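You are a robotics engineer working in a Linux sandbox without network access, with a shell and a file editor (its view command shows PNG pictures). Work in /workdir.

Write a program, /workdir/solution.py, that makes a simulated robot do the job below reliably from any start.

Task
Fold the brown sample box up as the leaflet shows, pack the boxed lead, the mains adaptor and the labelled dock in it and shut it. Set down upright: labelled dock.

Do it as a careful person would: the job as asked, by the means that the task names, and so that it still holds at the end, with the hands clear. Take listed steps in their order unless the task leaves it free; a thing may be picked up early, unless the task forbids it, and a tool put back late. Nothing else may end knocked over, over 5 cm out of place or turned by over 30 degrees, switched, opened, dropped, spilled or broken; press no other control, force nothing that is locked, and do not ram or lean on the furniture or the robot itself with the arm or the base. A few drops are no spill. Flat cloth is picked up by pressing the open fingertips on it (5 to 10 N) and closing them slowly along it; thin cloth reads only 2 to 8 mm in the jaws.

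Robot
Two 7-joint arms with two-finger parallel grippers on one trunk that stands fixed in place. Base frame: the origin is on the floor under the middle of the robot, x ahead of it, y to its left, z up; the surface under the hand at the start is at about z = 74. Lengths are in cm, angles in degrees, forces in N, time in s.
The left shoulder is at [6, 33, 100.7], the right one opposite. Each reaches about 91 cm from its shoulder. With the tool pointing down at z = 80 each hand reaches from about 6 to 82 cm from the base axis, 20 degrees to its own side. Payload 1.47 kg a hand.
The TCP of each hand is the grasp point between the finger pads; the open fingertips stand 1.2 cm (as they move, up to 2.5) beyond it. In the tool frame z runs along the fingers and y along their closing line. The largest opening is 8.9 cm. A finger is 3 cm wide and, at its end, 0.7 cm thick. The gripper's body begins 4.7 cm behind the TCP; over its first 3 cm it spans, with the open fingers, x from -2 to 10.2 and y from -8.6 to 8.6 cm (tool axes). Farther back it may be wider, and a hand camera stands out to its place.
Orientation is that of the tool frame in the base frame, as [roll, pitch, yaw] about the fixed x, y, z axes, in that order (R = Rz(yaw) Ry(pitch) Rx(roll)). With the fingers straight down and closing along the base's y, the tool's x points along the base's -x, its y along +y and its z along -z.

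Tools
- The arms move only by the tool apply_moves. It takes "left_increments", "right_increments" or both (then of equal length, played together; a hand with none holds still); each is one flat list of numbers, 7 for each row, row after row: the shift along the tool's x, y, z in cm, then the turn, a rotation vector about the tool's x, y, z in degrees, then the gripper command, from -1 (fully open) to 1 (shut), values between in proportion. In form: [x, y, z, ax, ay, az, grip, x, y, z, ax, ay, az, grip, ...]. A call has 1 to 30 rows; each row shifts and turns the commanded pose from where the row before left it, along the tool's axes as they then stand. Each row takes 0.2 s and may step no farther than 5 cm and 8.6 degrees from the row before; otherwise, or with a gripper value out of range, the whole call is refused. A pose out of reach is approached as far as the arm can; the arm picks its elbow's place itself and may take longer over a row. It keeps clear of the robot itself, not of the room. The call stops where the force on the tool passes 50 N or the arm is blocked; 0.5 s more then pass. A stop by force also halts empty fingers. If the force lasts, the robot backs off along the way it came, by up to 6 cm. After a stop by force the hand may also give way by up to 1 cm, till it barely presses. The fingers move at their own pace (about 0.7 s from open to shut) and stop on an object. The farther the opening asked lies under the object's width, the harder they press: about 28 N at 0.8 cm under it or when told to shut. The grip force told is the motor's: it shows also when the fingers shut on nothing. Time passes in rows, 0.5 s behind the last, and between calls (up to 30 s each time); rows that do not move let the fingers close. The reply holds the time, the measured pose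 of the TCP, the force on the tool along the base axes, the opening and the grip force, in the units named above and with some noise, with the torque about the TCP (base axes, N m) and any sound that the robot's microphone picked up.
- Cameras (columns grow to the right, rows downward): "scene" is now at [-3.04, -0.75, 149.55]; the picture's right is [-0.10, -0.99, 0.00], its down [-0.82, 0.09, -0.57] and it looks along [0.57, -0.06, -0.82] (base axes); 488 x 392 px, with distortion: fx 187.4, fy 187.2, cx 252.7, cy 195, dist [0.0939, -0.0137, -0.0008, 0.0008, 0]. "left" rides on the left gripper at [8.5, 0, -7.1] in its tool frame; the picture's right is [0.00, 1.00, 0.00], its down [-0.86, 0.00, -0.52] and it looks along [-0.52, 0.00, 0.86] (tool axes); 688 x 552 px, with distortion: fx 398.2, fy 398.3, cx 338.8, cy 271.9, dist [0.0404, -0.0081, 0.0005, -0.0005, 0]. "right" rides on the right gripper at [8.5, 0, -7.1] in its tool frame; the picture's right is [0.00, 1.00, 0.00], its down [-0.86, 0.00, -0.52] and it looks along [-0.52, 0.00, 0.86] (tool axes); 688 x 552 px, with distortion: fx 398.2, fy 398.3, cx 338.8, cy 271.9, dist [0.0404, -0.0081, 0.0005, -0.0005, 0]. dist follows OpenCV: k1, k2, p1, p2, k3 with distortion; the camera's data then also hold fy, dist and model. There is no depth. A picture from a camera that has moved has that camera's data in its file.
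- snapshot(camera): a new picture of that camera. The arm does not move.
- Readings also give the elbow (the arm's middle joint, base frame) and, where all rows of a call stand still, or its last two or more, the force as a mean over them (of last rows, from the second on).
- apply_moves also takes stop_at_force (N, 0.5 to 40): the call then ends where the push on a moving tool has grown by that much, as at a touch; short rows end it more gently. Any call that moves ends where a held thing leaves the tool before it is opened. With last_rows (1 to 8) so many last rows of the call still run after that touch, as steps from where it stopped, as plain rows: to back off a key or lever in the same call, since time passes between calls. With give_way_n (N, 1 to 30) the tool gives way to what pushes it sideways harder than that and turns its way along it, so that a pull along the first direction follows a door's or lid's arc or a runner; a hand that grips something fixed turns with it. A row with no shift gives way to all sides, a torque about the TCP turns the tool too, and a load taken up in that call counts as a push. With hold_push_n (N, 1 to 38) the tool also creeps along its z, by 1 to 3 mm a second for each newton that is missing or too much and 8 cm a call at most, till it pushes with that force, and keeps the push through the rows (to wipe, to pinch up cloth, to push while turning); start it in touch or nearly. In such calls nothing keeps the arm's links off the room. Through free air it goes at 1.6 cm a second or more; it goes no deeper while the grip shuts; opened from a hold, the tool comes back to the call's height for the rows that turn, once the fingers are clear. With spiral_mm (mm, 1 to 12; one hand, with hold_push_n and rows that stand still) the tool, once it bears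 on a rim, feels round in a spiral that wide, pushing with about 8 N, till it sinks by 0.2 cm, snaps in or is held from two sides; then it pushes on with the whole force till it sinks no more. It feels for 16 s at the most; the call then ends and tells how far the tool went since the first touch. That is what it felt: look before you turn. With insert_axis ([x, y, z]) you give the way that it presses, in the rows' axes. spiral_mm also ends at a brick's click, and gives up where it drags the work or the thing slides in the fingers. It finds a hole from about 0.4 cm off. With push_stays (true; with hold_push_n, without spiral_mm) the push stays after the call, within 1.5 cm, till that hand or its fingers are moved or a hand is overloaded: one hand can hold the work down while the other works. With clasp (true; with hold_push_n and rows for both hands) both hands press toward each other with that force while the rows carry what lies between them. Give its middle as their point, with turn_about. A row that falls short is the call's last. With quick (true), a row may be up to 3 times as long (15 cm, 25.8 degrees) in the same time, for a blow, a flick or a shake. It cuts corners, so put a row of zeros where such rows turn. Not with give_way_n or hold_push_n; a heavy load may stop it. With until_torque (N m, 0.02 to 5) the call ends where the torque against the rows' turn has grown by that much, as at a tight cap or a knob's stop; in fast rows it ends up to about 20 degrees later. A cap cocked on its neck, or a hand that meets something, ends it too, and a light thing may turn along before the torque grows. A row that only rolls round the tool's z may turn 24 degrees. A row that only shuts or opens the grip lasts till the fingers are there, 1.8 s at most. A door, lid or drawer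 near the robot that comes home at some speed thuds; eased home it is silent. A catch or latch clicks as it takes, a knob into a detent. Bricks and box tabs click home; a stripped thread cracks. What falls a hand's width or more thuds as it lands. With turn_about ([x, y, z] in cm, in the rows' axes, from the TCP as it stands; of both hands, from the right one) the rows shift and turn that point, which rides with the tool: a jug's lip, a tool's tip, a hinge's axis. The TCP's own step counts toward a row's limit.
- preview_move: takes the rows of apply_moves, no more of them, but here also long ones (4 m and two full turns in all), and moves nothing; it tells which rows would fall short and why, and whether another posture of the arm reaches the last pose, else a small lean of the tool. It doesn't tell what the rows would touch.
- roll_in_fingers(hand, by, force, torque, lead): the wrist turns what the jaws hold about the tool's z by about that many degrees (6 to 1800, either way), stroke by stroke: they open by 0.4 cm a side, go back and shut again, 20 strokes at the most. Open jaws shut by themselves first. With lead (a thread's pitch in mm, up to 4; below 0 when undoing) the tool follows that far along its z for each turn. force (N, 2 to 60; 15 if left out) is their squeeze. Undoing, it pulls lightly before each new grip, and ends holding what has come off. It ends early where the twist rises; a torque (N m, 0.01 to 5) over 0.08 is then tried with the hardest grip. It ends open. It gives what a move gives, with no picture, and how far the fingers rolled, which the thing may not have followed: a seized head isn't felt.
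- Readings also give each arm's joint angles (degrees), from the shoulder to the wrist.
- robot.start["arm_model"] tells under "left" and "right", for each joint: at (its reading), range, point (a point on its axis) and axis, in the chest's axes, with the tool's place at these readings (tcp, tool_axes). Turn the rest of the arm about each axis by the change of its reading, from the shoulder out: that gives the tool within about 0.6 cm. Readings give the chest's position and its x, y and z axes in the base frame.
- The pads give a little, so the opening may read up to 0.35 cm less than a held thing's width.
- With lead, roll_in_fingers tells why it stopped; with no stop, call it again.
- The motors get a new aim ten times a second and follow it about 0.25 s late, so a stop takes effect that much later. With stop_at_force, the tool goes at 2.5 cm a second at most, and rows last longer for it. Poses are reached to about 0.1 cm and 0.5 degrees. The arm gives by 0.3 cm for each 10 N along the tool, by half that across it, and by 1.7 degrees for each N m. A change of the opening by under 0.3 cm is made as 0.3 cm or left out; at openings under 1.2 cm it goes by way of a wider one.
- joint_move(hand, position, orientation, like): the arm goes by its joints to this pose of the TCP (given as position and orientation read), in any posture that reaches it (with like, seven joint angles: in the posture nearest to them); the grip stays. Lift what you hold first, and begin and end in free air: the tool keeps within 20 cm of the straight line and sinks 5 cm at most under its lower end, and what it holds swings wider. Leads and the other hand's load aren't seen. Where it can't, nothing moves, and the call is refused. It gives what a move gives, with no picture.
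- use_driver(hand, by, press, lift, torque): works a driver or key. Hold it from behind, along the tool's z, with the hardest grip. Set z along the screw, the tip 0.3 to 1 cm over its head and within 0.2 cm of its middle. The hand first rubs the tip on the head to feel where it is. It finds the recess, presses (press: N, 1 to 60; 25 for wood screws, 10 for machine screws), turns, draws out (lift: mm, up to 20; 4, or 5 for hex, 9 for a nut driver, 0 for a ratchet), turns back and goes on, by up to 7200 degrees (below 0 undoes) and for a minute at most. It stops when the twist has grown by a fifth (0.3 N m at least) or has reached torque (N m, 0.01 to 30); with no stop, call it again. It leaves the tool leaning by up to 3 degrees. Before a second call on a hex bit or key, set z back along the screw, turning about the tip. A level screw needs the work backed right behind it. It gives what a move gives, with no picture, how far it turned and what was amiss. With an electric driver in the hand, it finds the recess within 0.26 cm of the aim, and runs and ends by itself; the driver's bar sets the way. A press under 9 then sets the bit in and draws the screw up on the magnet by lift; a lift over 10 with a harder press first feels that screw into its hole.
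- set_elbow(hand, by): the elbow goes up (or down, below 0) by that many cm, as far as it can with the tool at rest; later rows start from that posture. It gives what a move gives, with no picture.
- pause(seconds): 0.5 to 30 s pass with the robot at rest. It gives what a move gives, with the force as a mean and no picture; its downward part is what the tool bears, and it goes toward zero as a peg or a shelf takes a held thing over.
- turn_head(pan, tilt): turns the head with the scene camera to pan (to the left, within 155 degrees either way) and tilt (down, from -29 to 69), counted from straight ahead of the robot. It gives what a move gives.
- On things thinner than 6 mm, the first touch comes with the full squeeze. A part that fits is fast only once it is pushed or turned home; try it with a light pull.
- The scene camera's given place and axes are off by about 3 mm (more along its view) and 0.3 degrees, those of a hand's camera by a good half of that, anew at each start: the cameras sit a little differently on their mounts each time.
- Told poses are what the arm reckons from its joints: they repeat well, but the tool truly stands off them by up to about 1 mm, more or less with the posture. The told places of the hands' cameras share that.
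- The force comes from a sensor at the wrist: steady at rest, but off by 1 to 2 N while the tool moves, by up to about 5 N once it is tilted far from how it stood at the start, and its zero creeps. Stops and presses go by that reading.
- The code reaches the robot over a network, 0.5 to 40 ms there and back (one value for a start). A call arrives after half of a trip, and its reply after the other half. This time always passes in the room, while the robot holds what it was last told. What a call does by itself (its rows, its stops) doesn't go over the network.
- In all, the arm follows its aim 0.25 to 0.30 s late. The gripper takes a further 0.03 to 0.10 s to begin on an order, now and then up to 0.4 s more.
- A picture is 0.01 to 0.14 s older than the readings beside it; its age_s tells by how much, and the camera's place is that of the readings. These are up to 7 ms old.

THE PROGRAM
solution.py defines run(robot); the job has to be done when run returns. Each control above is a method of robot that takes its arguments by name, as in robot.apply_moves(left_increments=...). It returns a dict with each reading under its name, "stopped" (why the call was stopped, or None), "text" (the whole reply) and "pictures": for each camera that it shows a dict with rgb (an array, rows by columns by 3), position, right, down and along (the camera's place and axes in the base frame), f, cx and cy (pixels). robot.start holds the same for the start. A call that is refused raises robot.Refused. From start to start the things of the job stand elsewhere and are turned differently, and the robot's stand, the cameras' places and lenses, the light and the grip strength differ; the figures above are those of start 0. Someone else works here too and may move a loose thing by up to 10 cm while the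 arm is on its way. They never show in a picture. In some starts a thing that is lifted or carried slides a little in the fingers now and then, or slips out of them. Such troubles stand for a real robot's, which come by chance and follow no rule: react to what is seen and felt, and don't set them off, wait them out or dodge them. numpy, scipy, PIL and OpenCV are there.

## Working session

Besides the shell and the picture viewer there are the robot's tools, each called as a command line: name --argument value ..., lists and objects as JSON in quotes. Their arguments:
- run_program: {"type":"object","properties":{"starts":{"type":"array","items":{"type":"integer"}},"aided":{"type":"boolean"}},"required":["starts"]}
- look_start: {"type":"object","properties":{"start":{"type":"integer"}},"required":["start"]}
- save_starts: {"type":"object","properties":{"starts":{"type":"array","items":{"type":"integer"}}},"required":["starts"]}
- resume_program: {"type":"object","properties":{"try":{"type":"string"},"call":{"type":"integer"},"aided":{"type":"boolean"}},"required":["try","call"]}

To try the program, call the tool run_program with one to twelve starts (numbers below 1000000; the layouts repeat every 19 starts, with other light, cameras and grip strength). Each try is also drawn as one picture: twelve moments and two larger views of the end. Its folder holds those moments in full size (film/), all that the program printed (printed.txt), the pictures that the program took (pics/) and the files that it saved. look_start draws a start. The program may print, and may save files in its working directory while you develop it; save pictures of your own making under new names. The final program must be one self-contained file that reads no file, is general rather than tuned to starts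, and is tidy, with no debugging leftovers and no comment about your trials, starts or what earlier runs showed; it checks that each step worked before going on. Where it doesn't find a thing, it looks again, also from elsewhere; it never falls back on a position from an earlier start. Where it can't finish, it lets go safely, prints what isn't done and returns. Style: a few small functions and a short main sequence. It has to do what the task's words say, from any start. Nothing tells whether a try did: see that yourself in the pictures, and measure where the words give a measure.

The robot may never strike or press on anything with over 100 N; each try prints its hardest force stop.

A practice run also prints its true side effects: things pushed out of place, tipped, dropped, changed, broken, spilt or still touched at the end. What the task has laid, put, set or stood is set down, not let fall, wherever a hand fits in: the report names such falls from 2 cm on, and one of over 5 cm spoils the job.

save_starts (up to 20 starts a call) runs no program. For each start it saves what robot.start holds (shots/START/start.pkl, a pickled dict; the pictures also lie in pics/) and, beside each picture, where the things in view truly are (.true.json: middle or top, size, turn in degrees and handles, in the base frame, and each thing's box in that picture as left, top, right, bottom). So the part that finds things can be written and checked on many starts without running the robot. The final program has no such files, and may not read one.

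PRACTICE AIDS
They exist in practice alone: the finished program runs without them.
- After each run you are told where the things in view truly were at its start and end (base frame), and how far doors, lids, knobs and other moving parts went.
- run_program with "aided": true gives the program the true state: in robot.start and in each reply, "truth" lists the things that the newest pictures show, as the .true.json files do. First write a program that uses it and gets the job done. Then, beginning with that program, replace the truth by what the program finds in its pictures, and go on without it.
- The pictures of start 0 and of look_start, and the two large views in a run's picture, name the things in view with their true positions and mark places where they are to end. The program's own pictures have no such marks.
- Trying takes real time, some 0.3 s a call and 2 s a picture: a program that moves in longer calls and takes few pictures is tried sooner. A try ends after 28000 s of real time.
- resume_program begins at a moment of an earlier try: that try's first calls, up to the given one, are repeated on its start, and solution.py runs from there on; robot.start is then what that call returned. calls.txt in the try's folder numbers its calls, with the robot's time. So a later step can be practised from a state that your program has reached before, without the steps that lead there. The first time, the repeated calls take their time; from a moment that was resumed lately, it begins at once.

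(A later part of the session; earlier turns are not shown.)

View /workdir/pics/a.png

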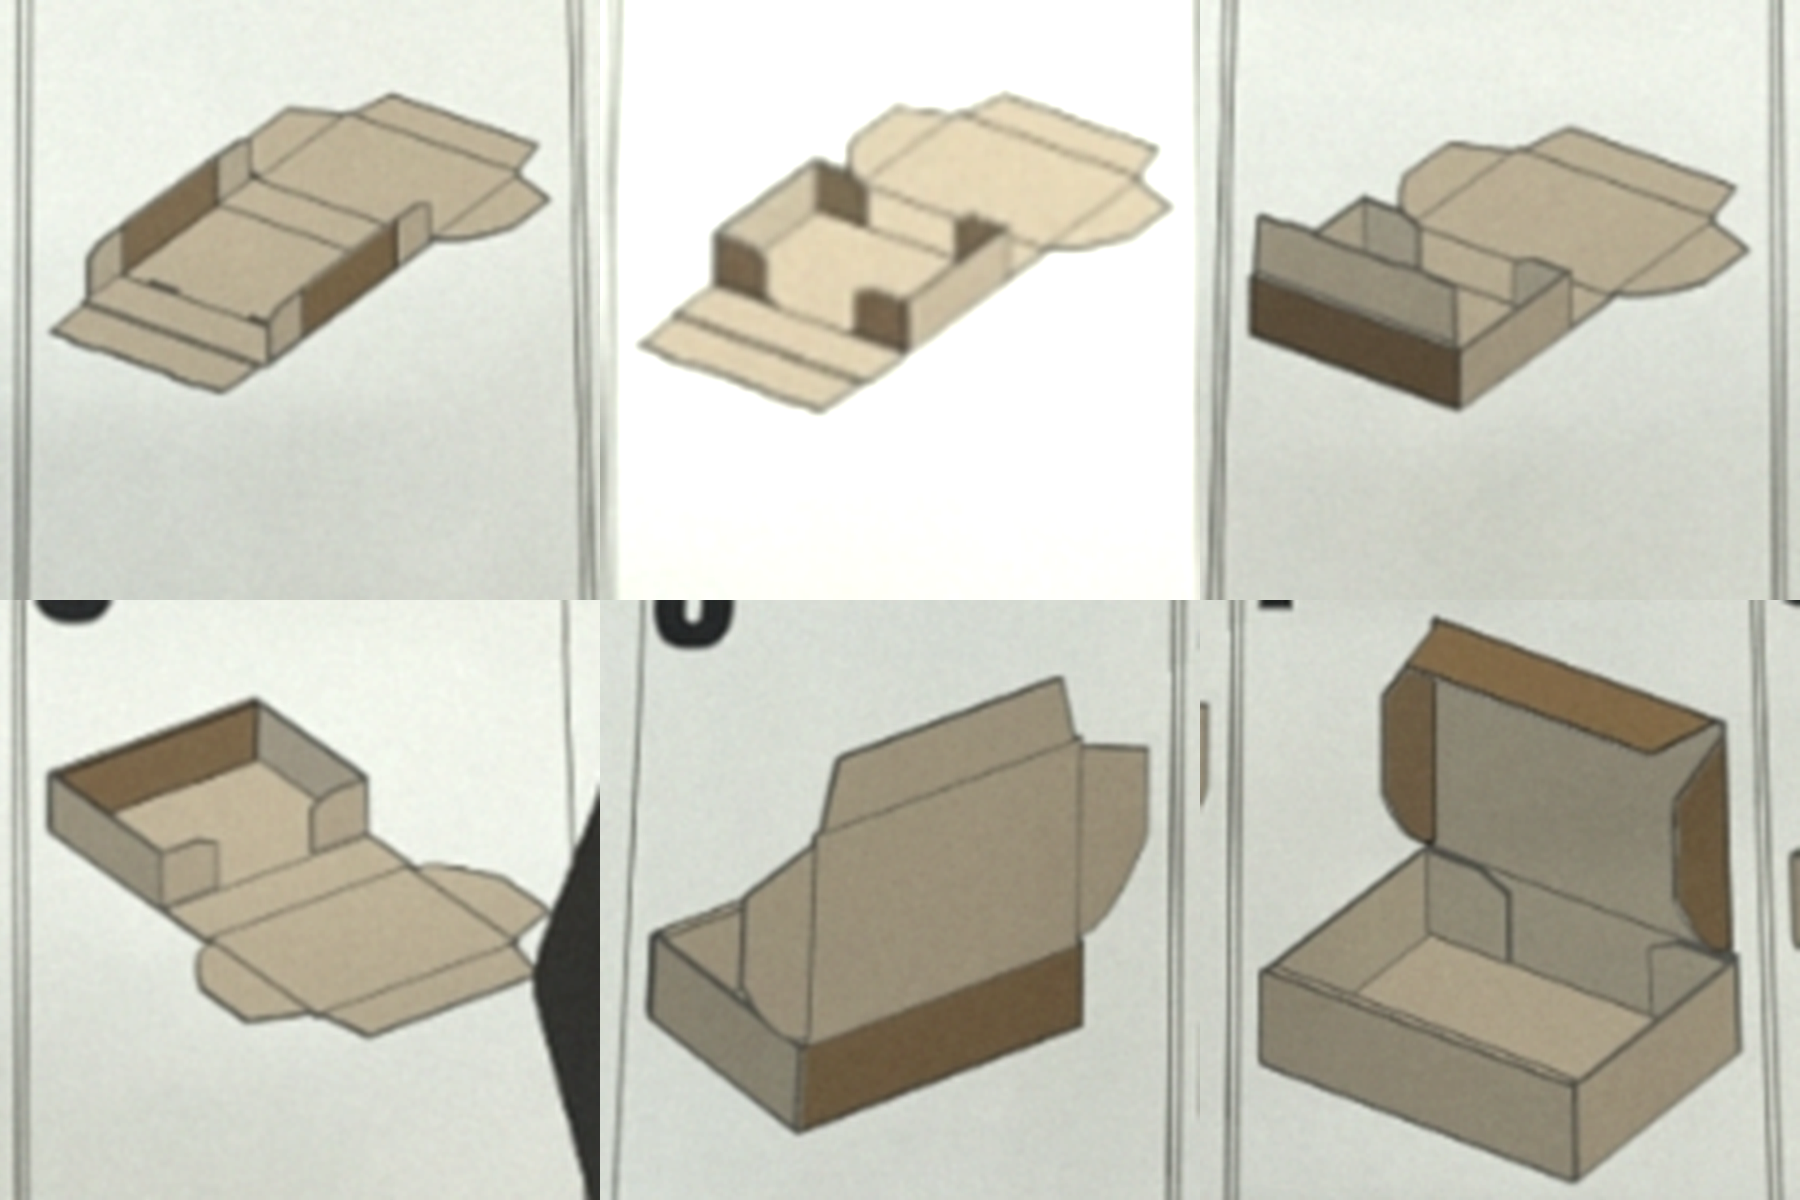

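```bash
cd /workdir; cat > lib.py <<'E'
import json,numpy as np,cv2
def loadpic(p):
    d=json.load(open(p+'.json')); d={k:(np.array(v) if isinstance(v,list) else v) for k,v in d.items()}
    d['rgb']=cv2.imread(p+'.png')[:,:,::-1].copy(); return d
def project(pic,P):
    Q=np.asarray(P,float)-pic['position']
    z=Q@pic['along']; x=Q@pic['right']/z; y=Q@pic['down']/z
    k1,k2,p1,p2,k3=pic['dist']; r2=x*x+y*y; f=1+k1*r2+k2*r2*r2+k3*r2**3
    u=pic['f']*(x*f+2*p1*x*y+p2*(r2+2*x*x))+pic['cx']; v=pic['fy']*(y*f+p1*(r2+2*y*y)+2*p2*x*y)+pic['cy']
    bad=(z<=0)|(r2>3.5)
    return np.where(bad,-1e4,u),np.where(bad,-1e4,v)
def ortho(pic,o,ex,ey,xr,yr,res):
    X,Y=np.meshgrid(np.arange(*xr,res),np.arange(*yr,res))
    P=np.array(o)+X[...,None]*np.array(ex)+Y[...,None]*np.array(ey)
    u,v=project(pic,P)
    return cv2.remap(pic['rgb'],u.astype('f'),v.astype('f'),cv2.INTER_CUBIC)
E
python3 -c "
from lib import *
a=np.radians(-176+360-90)  # front dir
f=np.array([np.cos(a),np.sin(a),0]); s=np.array([-f[1],f[0],0])
ims=[]
for n in ['016','018']:
    p=loadpic(f'runs/002_start4/pics/{n}_left')
    im=ortho(p,[47.7,21.6,74.3],f,-s,(-40,26),(-20,20),0.04)
    im=np.clip(im*1.5,0,255).astype('u1')
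    for x in range(-40,26,5):
        cv2.putText(im,str(x),(int((x+40)/.04),20),0,0.6,(255,255,0),2); cv2.line(im,(int((x+40)/.04),0),(int((x+40)/.04),30),(255,255,0))
    ims.append(im)
cv2.imwrite('pics/b.png',np.vstack(ims)[:,:,::-1])
"
```

```text
(no output)
```

View /workdir/pics/b.png

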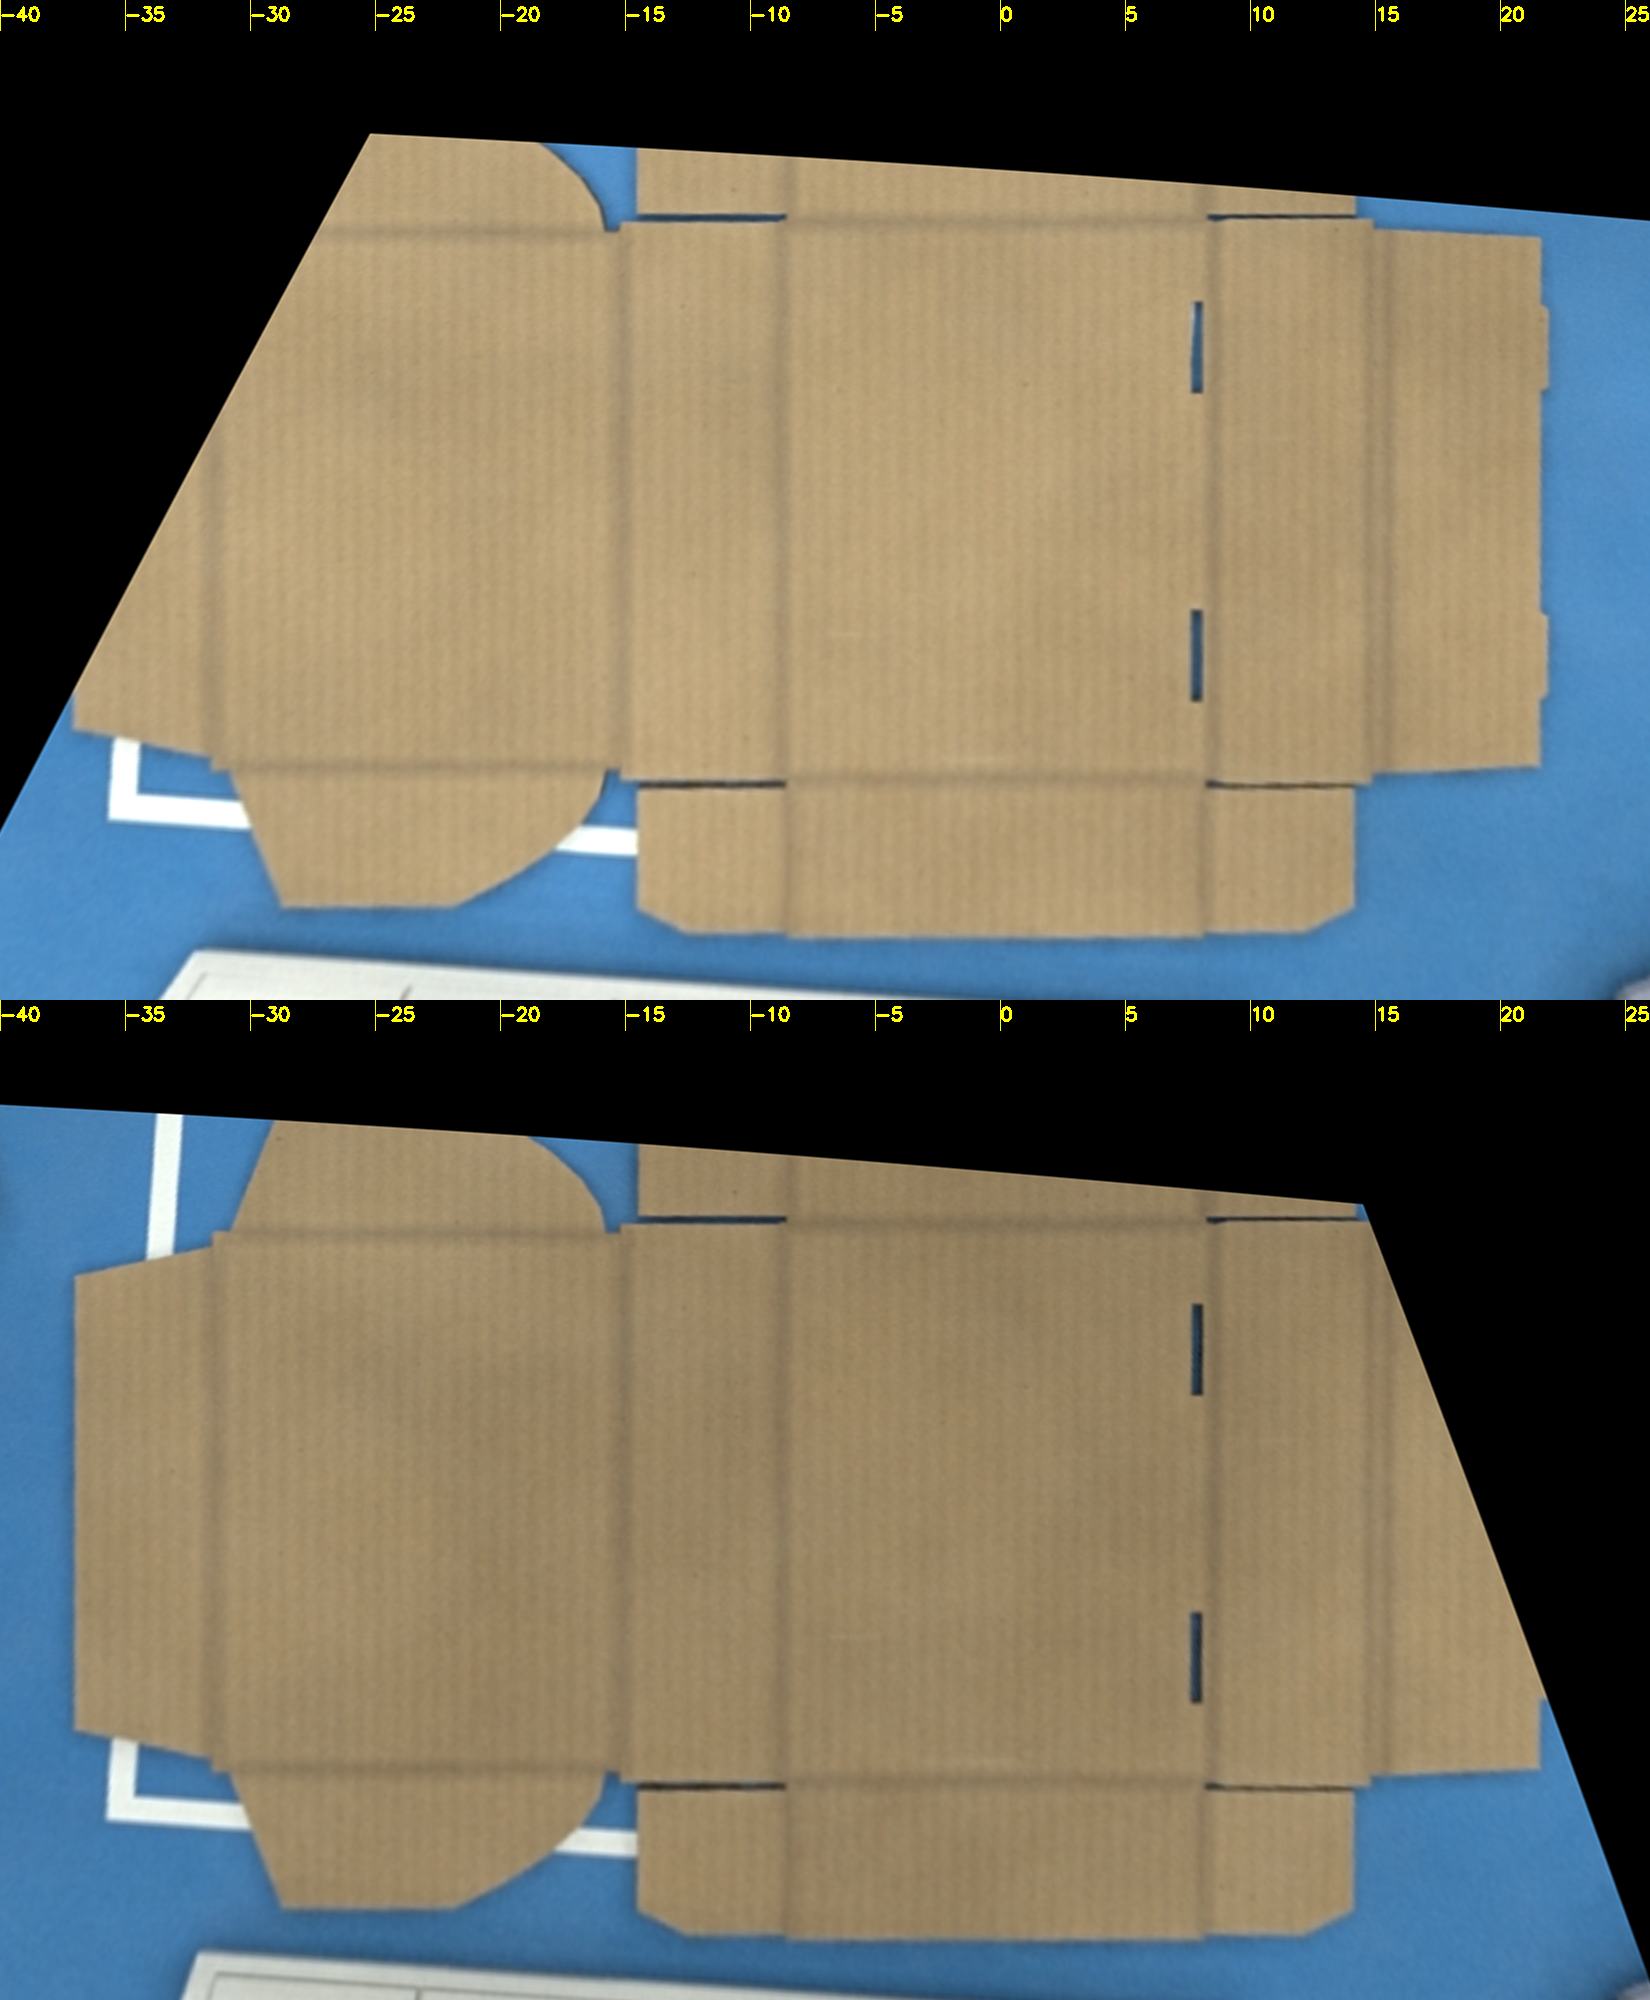

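```bash
cd /workdir
cat > devlib.py <<'E'
import numpy as np, pickle
from scipy.spatial.transform import Rotation as Rot
np.set_printoptions(precision=2,suppress=True,linewidth=200)
def unit(v): v=np.array(v,float); return v/np.linalg.norm(v)
def frame(z,x):
    z=unit(z);x=np.array(x,float);x=unit(x-z*(x@z)); return np.c_[x,np.cross(z,x),z]
def rot(axis,deg): return Rot.from_rotvec(unit(axis)*np.radians(deg)).as_matrix()
def rpy(R): return list(Rot.from_matrix(R).as_euler('xyz',degrees=True))
def reach(w): return np.sqrt(5.5**2-(3.5465-(8.89-w)/2)**2)-2.99
class Bot:
    def __init__(s,robot):
        s.robot=robot; s.r=robot.start; s.p={}; s.R={}; s.w={}
        for h in('left','right'): s.sync(h); s.w[h]=s.r[h+'_opening'] if s.r[h+'_opening']>0.5 else 0
        s.T={}; s.note(s.r)
    def note(s,r):
        s.r=r
        for t in r.get('truth',[]) if isinstance(r.get('truth',[]),list) else r['truth']['things']: s.T[t['name'].replace('brown sample box ','')]=t
    def sync(s,h):
        s.p[h]=np.array(s.r[h+'_position']); s.R[h]=Rot.from_euler('xyz',s.r[h+'_orientation'],degrees=True).as_matrix()
    def jm(s,h,p,R,like=None):
        kw={'like':list(like)} if like is not None else {}
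        s.note(s.robot.joint_move(hand=h,position=list(map(float,p)),orientation=rpy(R),**kw)); s.p[h]=np.array(p,float); s.R[h]=R
    def rows(s,h,way,step,turn):
        p,R,w=s.p[h],s.R[h],s.w[h]; out=[]
        for q,Q,ww in way:
            q=np.array(q,float); rv=Rot.from_matrix(R.T@Q).as_rotvec()
            n=max(1,int(np.ceil(max(np.linalg.norm(q-p)/step,np.degrees(np.linalg.norm(rv))/turn)-1e-6)))
            for i in range(1,n+1): out.append((p+(q-p)*i/n,R@Rot.from_rotvec(rv*i/n).as_matrix(),w+(ww-w)*i/n))
            p,R,w=q,Q,ww
        return out
    def go(s,step=3,turn=8,settle=0,opts={},**ways):
        P={h:s.rows(h,w,step,turn) for h,w in ways.items()}
        n=max(map(len,P.values()))+settle
        for h in P: P[h]+= [P[h][-1]]*(n-len(P[h]))
        for i in range(0,n,30):
            kw={}
            for h in P:
                inc=[]
                for q,Q,w in P[h][i:i+30]:
                    inc+=[*(s.R[h].T@(q-s.p[h])),*Rot.from_matrix(s.R[h].T@Q).as_rotvec(degrees=True),float(np.clip(1-2*w/8.89,-1,1))]
                    s.p[h],s.R[h],s.w[h]=q,Q,w
                kw[h+'_increments']=[float(x) for x in inc]
            s.note(s.robot.apply_moves(**kw,**opts))
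            if s.r['stopped'] or 'hold_push_n' in opts:
                if s.r['stopped']: print('   stopped:',s.r['stopped'])
                for h in P: s.sync(h)
                if s.r['stopped']: break
        return s.r
    def snap(s,c):
        s.note(s.robot.snapshot(camera=c)); return s.r['pictures'][c]
    def show(s,tag,h=None):
        t=s.r.get('truth',[]); t=t if isinstance(t,list) else t['things']
        a=' '.join(f"{''.join(w[0] for w in x['name'].split()[3:])}={x['now']:.0f}" for x in t if 'now' in x)
        b=[(x['centre'],x['yaw'],x['tilt']) for x in t if x['name']=='brown sample box']
        m='' if h is None else f"{h[0]} p={np.array(s.r[h+'_position'])} err={np.array(s.r[h+'_position'])-s.p[h]} F={np.array(s.r.get(h+'_mean force',s.r[h+'_force']))} w={s.r[h+'_opening']}"
        print(tag,m,a,b)
    def boxframe(s):
        b=s.T['brown sample box']; a=np.radians(b['yaw']-90)
        return np.array([*b['centre'][:2],74.0]),np.array([[np.cos(a),-np.sin(a),0],[np.sin(a),np.cos(a),0],[0,0,1]])
E
cat > exp.py <<'E'
def run(robot):
    b=Bot(robot); o,B=b.boxframe()
    print(type(robot.start['truth']))
    U,V,Z=B.T
    P=lambda u,v,z:o+B@np.array([u,v,z],float)
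    # V points to the robot here
    RH=frame(-Z+0.35*U,-U)
    b.go(left=[(P(10,12,25),frame(-Z,U),8.89)],right=[(P(-5,-2,20),RH,0)],settle=2); b.show('above','right'); print(b.r['text'])
    tip=lambda p,R,w=0:p-R[:,2]*reach(w)
    b.go(right=[(tip(P(-5,-2,1.5),RH),RH,0)],settle=2); b.show('near','right')
    b.go(right=[(tip(P(-5,-2,-1),RH),RH,0)],step=0.15,opts={'stop_at_force':3}); b.show('touch','right'); print(b.r['text'])
    b.go(right=[(b.p['right'],RH,0)],settle=2); b.show('still','right')
    b.go(right=[(b.p['right']-0.3*Z,RH,0)],settle=3); b.show('press','right')
    b.go(right=[(b.p['right'],RH,0)],settle=2); b.show('still','right')
    b.go(right=[(b.p['right'],RH,0)],settle=2); b.show('still','right')
    b.note(robot.pause(seconds=2)); b.show('pause','right')
    b.go(right=[(b.p['right'],RH,0)],settle=4,opts={'hold_push_n':15,'push_stays':True}); b.show('hold','right'); print(b.r['text'])
    b.snap('scene'); b.show('scene')
    # left: pad of the outer finger against the side's edge
    R=rot(U,-6)@frame(-Z,U)
    def pad(p,R,w=8.89):
        sg=np.sign(R[:,1]@V); return p-R@np.array([0,sg*w/2,reach(w)])
    b.go(left=[(pad(P(4,18.5,1.2),R),R,8.89)],settle=2); b.show('l near','left'); print(R)
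    b.go(left=[(pad(P(4,18.5,-1),R),R,8.89)],step=0.15,opts={'stop_at_force':2}); b.show('l touch','left')
    b.go(left=[(b.p['left'],R,8.89)],settle=2); b.show('still','left')
    print('pad z',b.p['left']-pad(np.zeros(3),R))
    b.snap('left'); b.snap('right'); b.show('pics','right')
E
cat devlib.py exp.py > solution.py
```

```text
(no output)
```

run_program --starts '[4]' --aided true

```text
start 4: the program crashed; ended at 24 s after 15 calls; force stops 0; side effects: sample box lid is still touched; picture: runs/003_start4/film.png
truly, at the start (base frame, cm): brown sample box middle [47.7, 21.6, 74.1], turned -176.0 degrees; boxed lead middle [46.5, -40.1, 75.4], turned -144.0 degrees; brown sample box inside top [47.7, 21.4, 74.3], turned -176.0 degrees; mains adaptor middle [41.9, -33.3, 75.7], turned -149.0 degrees; labelled dock middle [37.1, -26.3, 76.8], turned -142.0 degrees; brown sample box lid middle [49.3, -1.5, 74.1], turned to 0.0 degrees (shut 90.0, open 0.0); yellow tray middle [41.9, -33.3, 74.6], turned -146.0 degrees; brown sample box back wall middle [48.5, 9.8, 74.1], turned to -0.0 degrees (shut 90.0, open 0.0); brown sample box right lid wing middle [36.2, -2.8, 74.1], turned to 0.0 degrees (shut 90.0, open 0.0); brown sample box right back ear middle [34.2, 9.4, 74.1], turned to 0.0 degrees (shut 90.0, open 0.0); brown sample box lid flap middle [50.1, -12.3, 74.1], turned to -0.0 degrees (shut 90.0, open 0.0); brown sample box left lid wing middle [62.5, -0.9, 74.1], turned to 0.0 degrees (shut 90.0, open 0.0); brown sample box left back ear middle [62.8, 11.4, 74.1], turned to 0.0 degrees (shut 90.0, open 0.0); brown sample box right side middle [33.4, 20.6, 74.1], turned to 0.0 degrees (shut 90.0, open 0.0); polishing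 cloth middle [74.4, -42.8, 76.2], its own corners [[74.2, -40.5, 74.3], [64.8, -43.6, 74.1], [76.6, -39.5, 79.1], [85.9, -44.0, 74.1]], 19% lying open; box leaflet middle [77.3, 12.2, 87.3], turned -90.0 degrees
truly, at the end (base frame, cm): brown sample box middle [47.7, 21.6, 74.2], turned -176.0 degrees; brown sample box inside top [47.7, 21.5, 74.3], turned -176.0 degrees; labelled dock middle [37.1, -26.3, 76.8], turned -142.0 degrees; brown sample box lid flap middle [50.1, -12.3, 74.1], turned to 0.0 degrees (shut 90.0, open 0.0); brown sample box lid middle [49.4, -1.4, 74.1], turned to 0.0 degrees (shut 90.0, open 0.0); brown sample box right lid wing middle [36.3, -2.8, 74.1], turned to 0.0 degrees (shut 90.0, open 0.0); brown sample box left lid wing middle [62.5, -0.9, 74.1], turned to 0.0 degrees (shut 90.0, open 0.0); brown sample box back wall middle [48.6, 9.8, 74.2], turned to -0.0 degrees (shut 90.0, open 0.0); brown sample box right back ear middle [34.3, 9.4, 74.2], turned to 0.0 degrees (shut 90.0, open 0.0); brown sample box left back ear middle [62.8, 11.4, 74.2], turned to 0.0 degrees (shut 90.0, open 0.0); brown sample box right front ear middle [32.7, 31.9, 74.2], turned to 0.0 degrees (shut 90.0, open 0.0); brown sample box right side middle [33.4, 20.6, 74.2], turned to 0.0 degrees (shut 90.0, open 0.0); yellow tray middle [41.9, -33.3, 74.6], turned -146.0 degrees; brown sample box front wall middle [46.9, 33.4, 74.2], turned to 0.0 degrees (shut 90.0, open 0.0); brown sample box wall top middle [46.6, 36.9, 74.2], turned to -0.0 degrees (shut 90.0, open 0.0); brown sample box inner wall middle [46.4, 40.3, 74.2], turned to -0.0 degrees (shut 90.0, open 0.0)
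truly, parts that move: brown sample box lid turns from 90 (shut) to 0 (open) degrees: 0 at the start, 0 to 0 on the way, 0 at the end; brown sample box back wall turns from 90 (shut) to 0 (open) degrees: -0 at the start, -0 to -0 on the way, -0 at the end; brown sample box right lid wing turns from 90 (shut) to 0 (open) degrees: 0 at the start, 0 to 0 on the way, 0 at the end; brown sample box right back ear turns from 90 (shut) to 0 (open) degrees: 0 at the start, 0 to 0 on the way, 0 at the end; brown sample box lid flap turns from 90 (shut) to 0 (open) degrees: -0 at the start, -0 to -0 on the way, 0 at the end; brown sample box left lid wing turns from 90 (shut) to 0 (open) degrees: 0 at the start, 0 to 0 on the way, 0 at the end; brown sample box left back ear turns from 90 (shut) to 0 (open) degrees: 0 at the start, 0 to 0 on the way, 0 at the end; brown sample box right side turns from 90 (shut) to 0 (open) degrees: 0 at the start, 0 to 0 on the way, 0 at the end
, 21.6, 74.1], -176.0, 0)]
hold r p=[46.86 -7.57 78.17] err=[0. 0. 0.] F=[ 0.49  0.43 -0.09] w=0.0 lf=-0 l=0 rlw=0 llw=0 bw=-0 rbe=0 lbe=0 rfe=-0 rs=0 fw=-0 [([47.7, 21.6, 74.1], -176.0, 0)]
t: 19.0
left_position: [35.09, 30.36, 99.23]
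left_orientation: [180.0, 0.1, 95.4]
left_force: [0.1, 0.3, 0.4]
left_mean force: [-0.02, 0.35, 0.31]
left_torque: [-0.04, 0.02, 0.0]
left_opening: 8.87
left_finger_force: 0.0
left_joint angles: [135.3, -115.7, -28.2, 132.9, -62.4, 151.2, -175.5]
left_elbow: [27.89, 51.2, 92.11]
right_position: [46.86, -7.57, 78.17]
right_orientation: [175.8, 11.4, -126.2]
right_force: [0.3, -0.1, 0.3]
right_mean force: [0.49, 0.43, -0.09]
right_still pressing with: 15
right_torque: [0.0, 0.05, 0.01]
right_opening: 0.0
right_finger_force: 21.4
right_joint angles: [-87.6, -36.4, 116.0, 128.6, 66.1, 44.1, 108.3]
right_elbow: [9.91, -13.6, 122.9]
right joints allow a turn about the tool's z of: [70.0, -310.0]
chest position: [-0.0, 0.0, 100.71]
chest axes: [[1.0, 0.0, 0.0], [0.0, 1.0, 0.0], [0.0, 0.0, 1.0]]
head pan, tilt: [-2.6, 57.1]
scene  lf=-0 l=0 rlw=0 llw=0 bw=-0 rbe=0 lbe=0 rfe=-0 rs=0 fw=-0 [([47.7, 21.6, 74.1], -176.0, 0)]
l near l p=[35.07 30.15 99.05] err=[ 1.82  5.55 22.18] F=[-0.1  0.3  0.1] w=8.87 lf=0 l=-0 rlw=0 llw=0 bw=-0 rbe=0 lbe=-0 rfe=0 rs=0 fw=0 [([47.7, 21.6, 74.2], -176.0, 0)]
[[-0.07  0.99  0.1 ]
 [ 1.    0.07  0.01]
 [-0.    0.1  -0.99]]
l touch l p=[34.96 30.06 98.76] err=[ 1.71  5.46 24.09] F=[-0.1  0.3 -0.1] w=8.87 lf=0 l=0 rlw=0 llw=0 bw=-0 rbe=0 lbe=0 rfe=0 rs=0 fw=0 [([47.7, 21.6, 74.2], -176.0, 0)]
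still l p=[34.96 30.06 98.76] err=[ 1.71  5.46 24.09] F=[-0.07  0.35 -0.05] w=8.87 lf=0 l=0 rlw=0 llw=0 bw=-0 rbe=0 lbe=0 rfe=0 rs=0 fw=0 [([47.7, 21.6, 74.2], -176.0, 0)]
pad z [28.97 24.3  73.  ]
Traceback (most recent call last):
  File "solution.py", line 86, in run
    b.snap('left'); b.snap('right'); b.show('pics','right')
                                     ~~~~~~^^^^^^^^^^^^^^^^
  File "solution.py", line 55, in show
    m='' if h is None else f"{h[0]} p={np.array(s.r[h+'_position'])} err={np.array(s.r[h+'_position'])-s.p[h]} F={np.array(s.r.get(h+'_mean force',s.r[h+'_force']))} w={s.r[h+'_opening']}"
                                                ~~~^^^^^^^^^^^^^^^
KeyError: 'right_position'
```

```bash
cd /workdir; grep -vE "^(left_|right_|chest|head|t:)" runs/003_start4/printed.txt | cut -c1-330 | head -24; grep -E "joint angles" runs/003_start4/printed.txt | head -4
```

```text
<class 'list'>
above r p=[49.74 -6.18 99.77] err=[ -0.3  -22.93   5.77] F=[ 0.1 -0.1  0.1] w=3.71 rfe=-0 l=0 lf=-0 rs=0 fw=-0 wt=0 llw=0 rlw=0 iw=0 bw=-0 rbe=0 [([47.7, 21.6, 74.1], -176.0, 0)]
left hand out of reach, approached as far as the arm can: row 11 (row 11: joint 2, 7 at its end (1 is at the shoulder); short by 0.5 cm and 1.0 degrees)
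left joints allow a turn about the tool's z of: [0.0, -360.0]
right joints allow a turn about the tool's z of: [60.0, -320.0]
near r p=[47.02 -8.01 83.88] err=[ -3.08 -23.96   6.08] F=[ 0.3   0.32 -0.18] w=0.0 lf=-0 l=0 rlw=0 llw=0 bw=-0 rbe=0 rfe=-0 lbe=0 rs=0 fw=-0 [([47.7, 21.6, 74.1], -176.0, 0)]
touch r p=[46.76 -8.24 81.43] err=[ -3.34 -24.19   6.13] F=[0.3 0.4 0.1] w=0.0 lf=-0 l=0 rlw=0 llw=0 bw=-0 rbe=0 rfe=-0 lbe=0 rs=0 fw=-0 [([47.7, 21.6, 74.1], -176.0, 0)]
right joints allow a turn about the tool's z of: [70.0, -310.0]
still r p=[46.76 -8.24 81.44] err=[ -3.34 -24.19   6.14] F=[0.27 0.45 0.1 ] w=0.0 lf=-0 l=0 rlw=0 llw=0 bw=-0 rbe=0 rfe=-0 lbe=0 rs=0 fw=-0 [([47.7, 21.6, 74.1], -176.0, 0)]
press r p=[46.64 -8.23 81.15] err=[ -3.46 -24.18   6.15] F=[0.14 0.46 0.02] w=0.0 lf=-0 l=0 rlw=0 llw=0 bw=-0 rbe=0 rfe=-0 lbe=0 rs=0 fw=-0 [([47.7, 21.6, 74.1], -176.0, 0)]
still r p=[46.64 -8.22 81.15] err=[ -3.46 -24.17   6.15] F=[0.11 0.39 0.  ] w=0.0 lf=-0 l=0 rlw=0 llw=0 bw=-0 rbe=0 rfe=-0 lbe=0 rs=0 fw=-0 [([47.7, 21.6, 74.1], -176.0, 0)]
still r p=[46.64 -8.22 81.15] err=[ -3.46 -24.17   6.15] F=[0.11 0.37 0.01] w=0.0 lf=-0 l=0 rlw=0 llw=0 bw=-0 rbe=0 rfe=-0 lbe=0 rs=0 fw=-0 [([47.7, 21.6, 74.1], -176.0, 0)]
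pause r p=[46.64 -8.22 81.15] err=[ -3.46 -24.17   6.15] F=[0.11 0.37 0.01] w=0.0 lf=-0 l=0 rlw=0 llw=0 bw=-0 rbe=0 rfe=-0 lbe=0 rs=0 fw=-0 [([47.7, 21.6, 74.1], -176.0, 0)]
hold r p=[46.86 -7.57 78.17] err=[0. 0. 0.] F=[ 0.49  0.43 -0.09] w=0.0 lf=-0 l=0 rlw=0 llw=0 bw=-0 rbe=0 lbe=0 rfe=-0 rs=0 fw=-0 [([47.7, 21.6, 74.1], -176.0, 0)]
right joints allow a turn about the tool's z of: [70.0, -310.0]
scene  lf=-0 l=0 rlw=0 llw=0 bw=-0 rbe=0 lbe=0 rfe=-0 rs=0 fw=-0 [([47.7, 21.6, 74.1], -176.0, 0)]
l near l p=[35.07 30.15 99.05] err=[ 1.82  5.55 22.18] F=[-0.1  0.3  0.1] w=8.87 lf=0 l=-0 rlw=0 llw=0 bw=-0 rbe=0 lbe=-0 rfe=0 rs=0 fw=0 [([47.7, 21.6, 74.2], -176.0, 0)]
[[-0.07  0.99  0.1 ]
 [ 1.    0.07  0.01]
 [-0.    0.1  -0.99]]
l touch l p=[34.96 30.06 98.76] err=[ 1.71  5.46 24.09] F=[-0.1  0.3 -0.1] w=8.87 lf=0 l=0 rlw=0 llw=0 bw=-0 rbe=0 lbe=0 rfe=0 rs=0 fw=0 [([47.7, 21.6, 74.2], -176.0, 0)]
still l p=[34.96 30.06 98.76] err=[ 1.71  5.46 24.09] F=[-0.07  0.35 -0.05] w=8.87 lf=0 l=0 rlw=0 llw=0 bw=-0 rbe=0 lbe=0 rfe=0 rs=0 fw=0 [([47.7, 21.6, 74.2], -176.0, 0)]
pad z [28.97 24.3  73.  ]
Traceback (most recent call last):
left_joint angles: [135.3, -115.7, -28.2, 132.9, -62.4, 151.2, -175.5]
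right_joint angles: [-70.4, -26.6, 86.5, 111.2, 40.0, 68.3, 128.5]
left_joint angles: [135.3, -115.7, -28.2, 132.9, -62.4, 151.2, -175.5]
right_joint angles: [-82.6, -32.3, 109.3, 129.8, 59.9, 45.8, 111.8]
```

View /workdir/runs/003_start4/film.png

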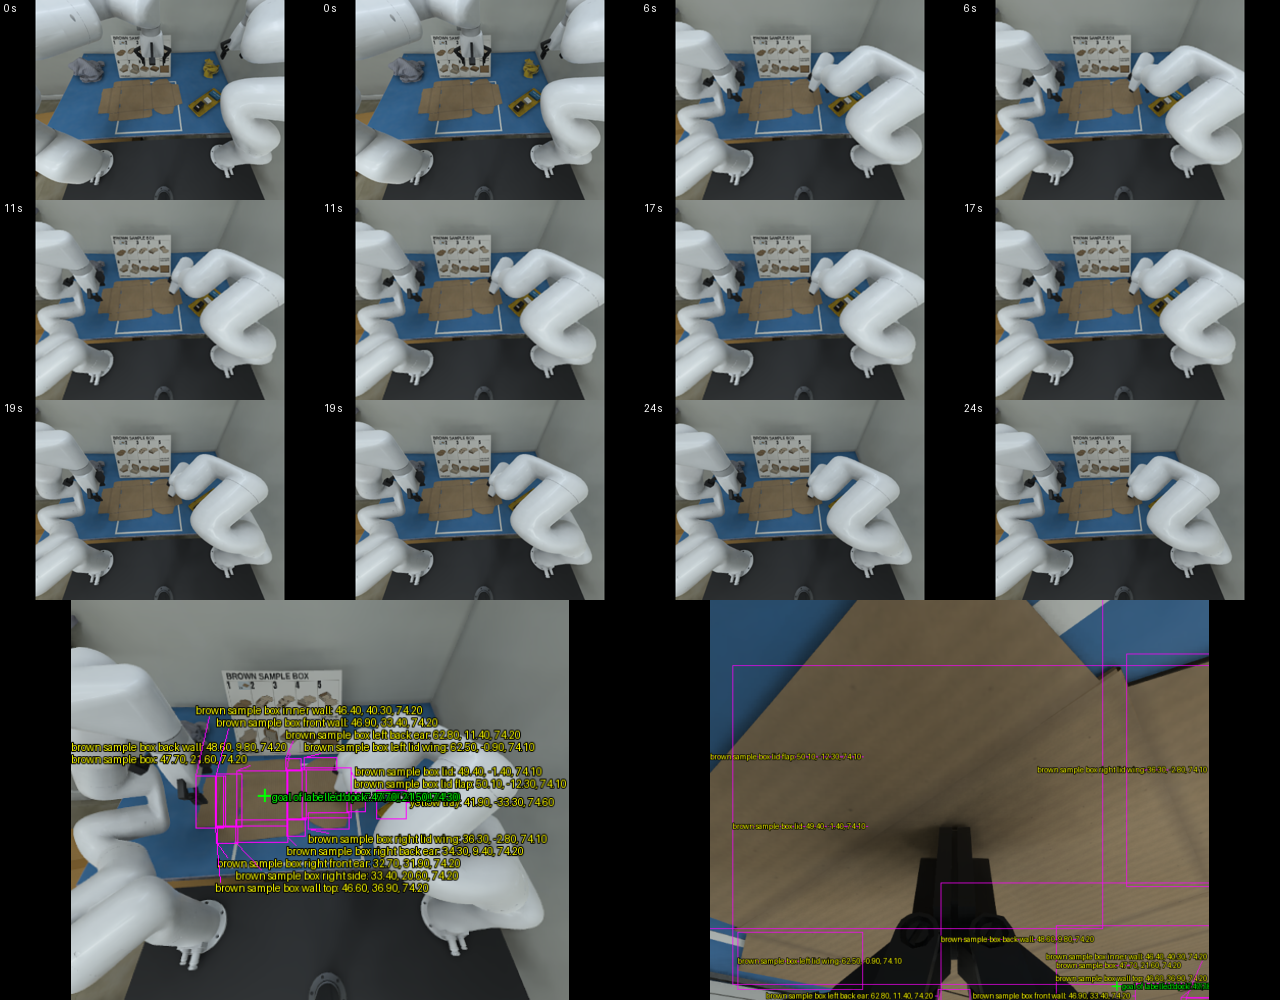

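```bash
cd /workdir; python3 -c "
from lib import *
ims=[]
for s in range(19):
    p=loadpic(f'shots/{s}/pics/000_scene')
    im=ortho(p,[0,0,74],[0,-1,0],[-1,0,0],(-75,55),(-90,12),0.27)
    im=np.ascontiguousarray(im)
    for x in range(0,90,20):
        cv2.line(im,(0,int((90-x)/.27)),(20,int((90-x)/.27)),(255,255,0)); cv2.putText(im,str(x),(22,int((90-x)/.27)+4),0,0.4,(255,255,0),1)
    for y in range(-40,80,20):
        cv2.line(im,(int((75-y)/.27),0),(int((75-y)/.27),15),(255,255,0)); cv2.putText(im,str(y),(int((75-y)/.27)+2,14),0,0.4,(255,255,0),1)
    cv2.putText(im,str(s),(5,365),0,0.8,(255,0,0),2)
    ims.append(im)
ims.append(0*im)
cv2.imwrite('pics/b.png',np.vstack([np.hstack(ims[i:i+4]) for i in range(0,20,4)])[:,:,::-1])
"
```

```text
(no output)
```

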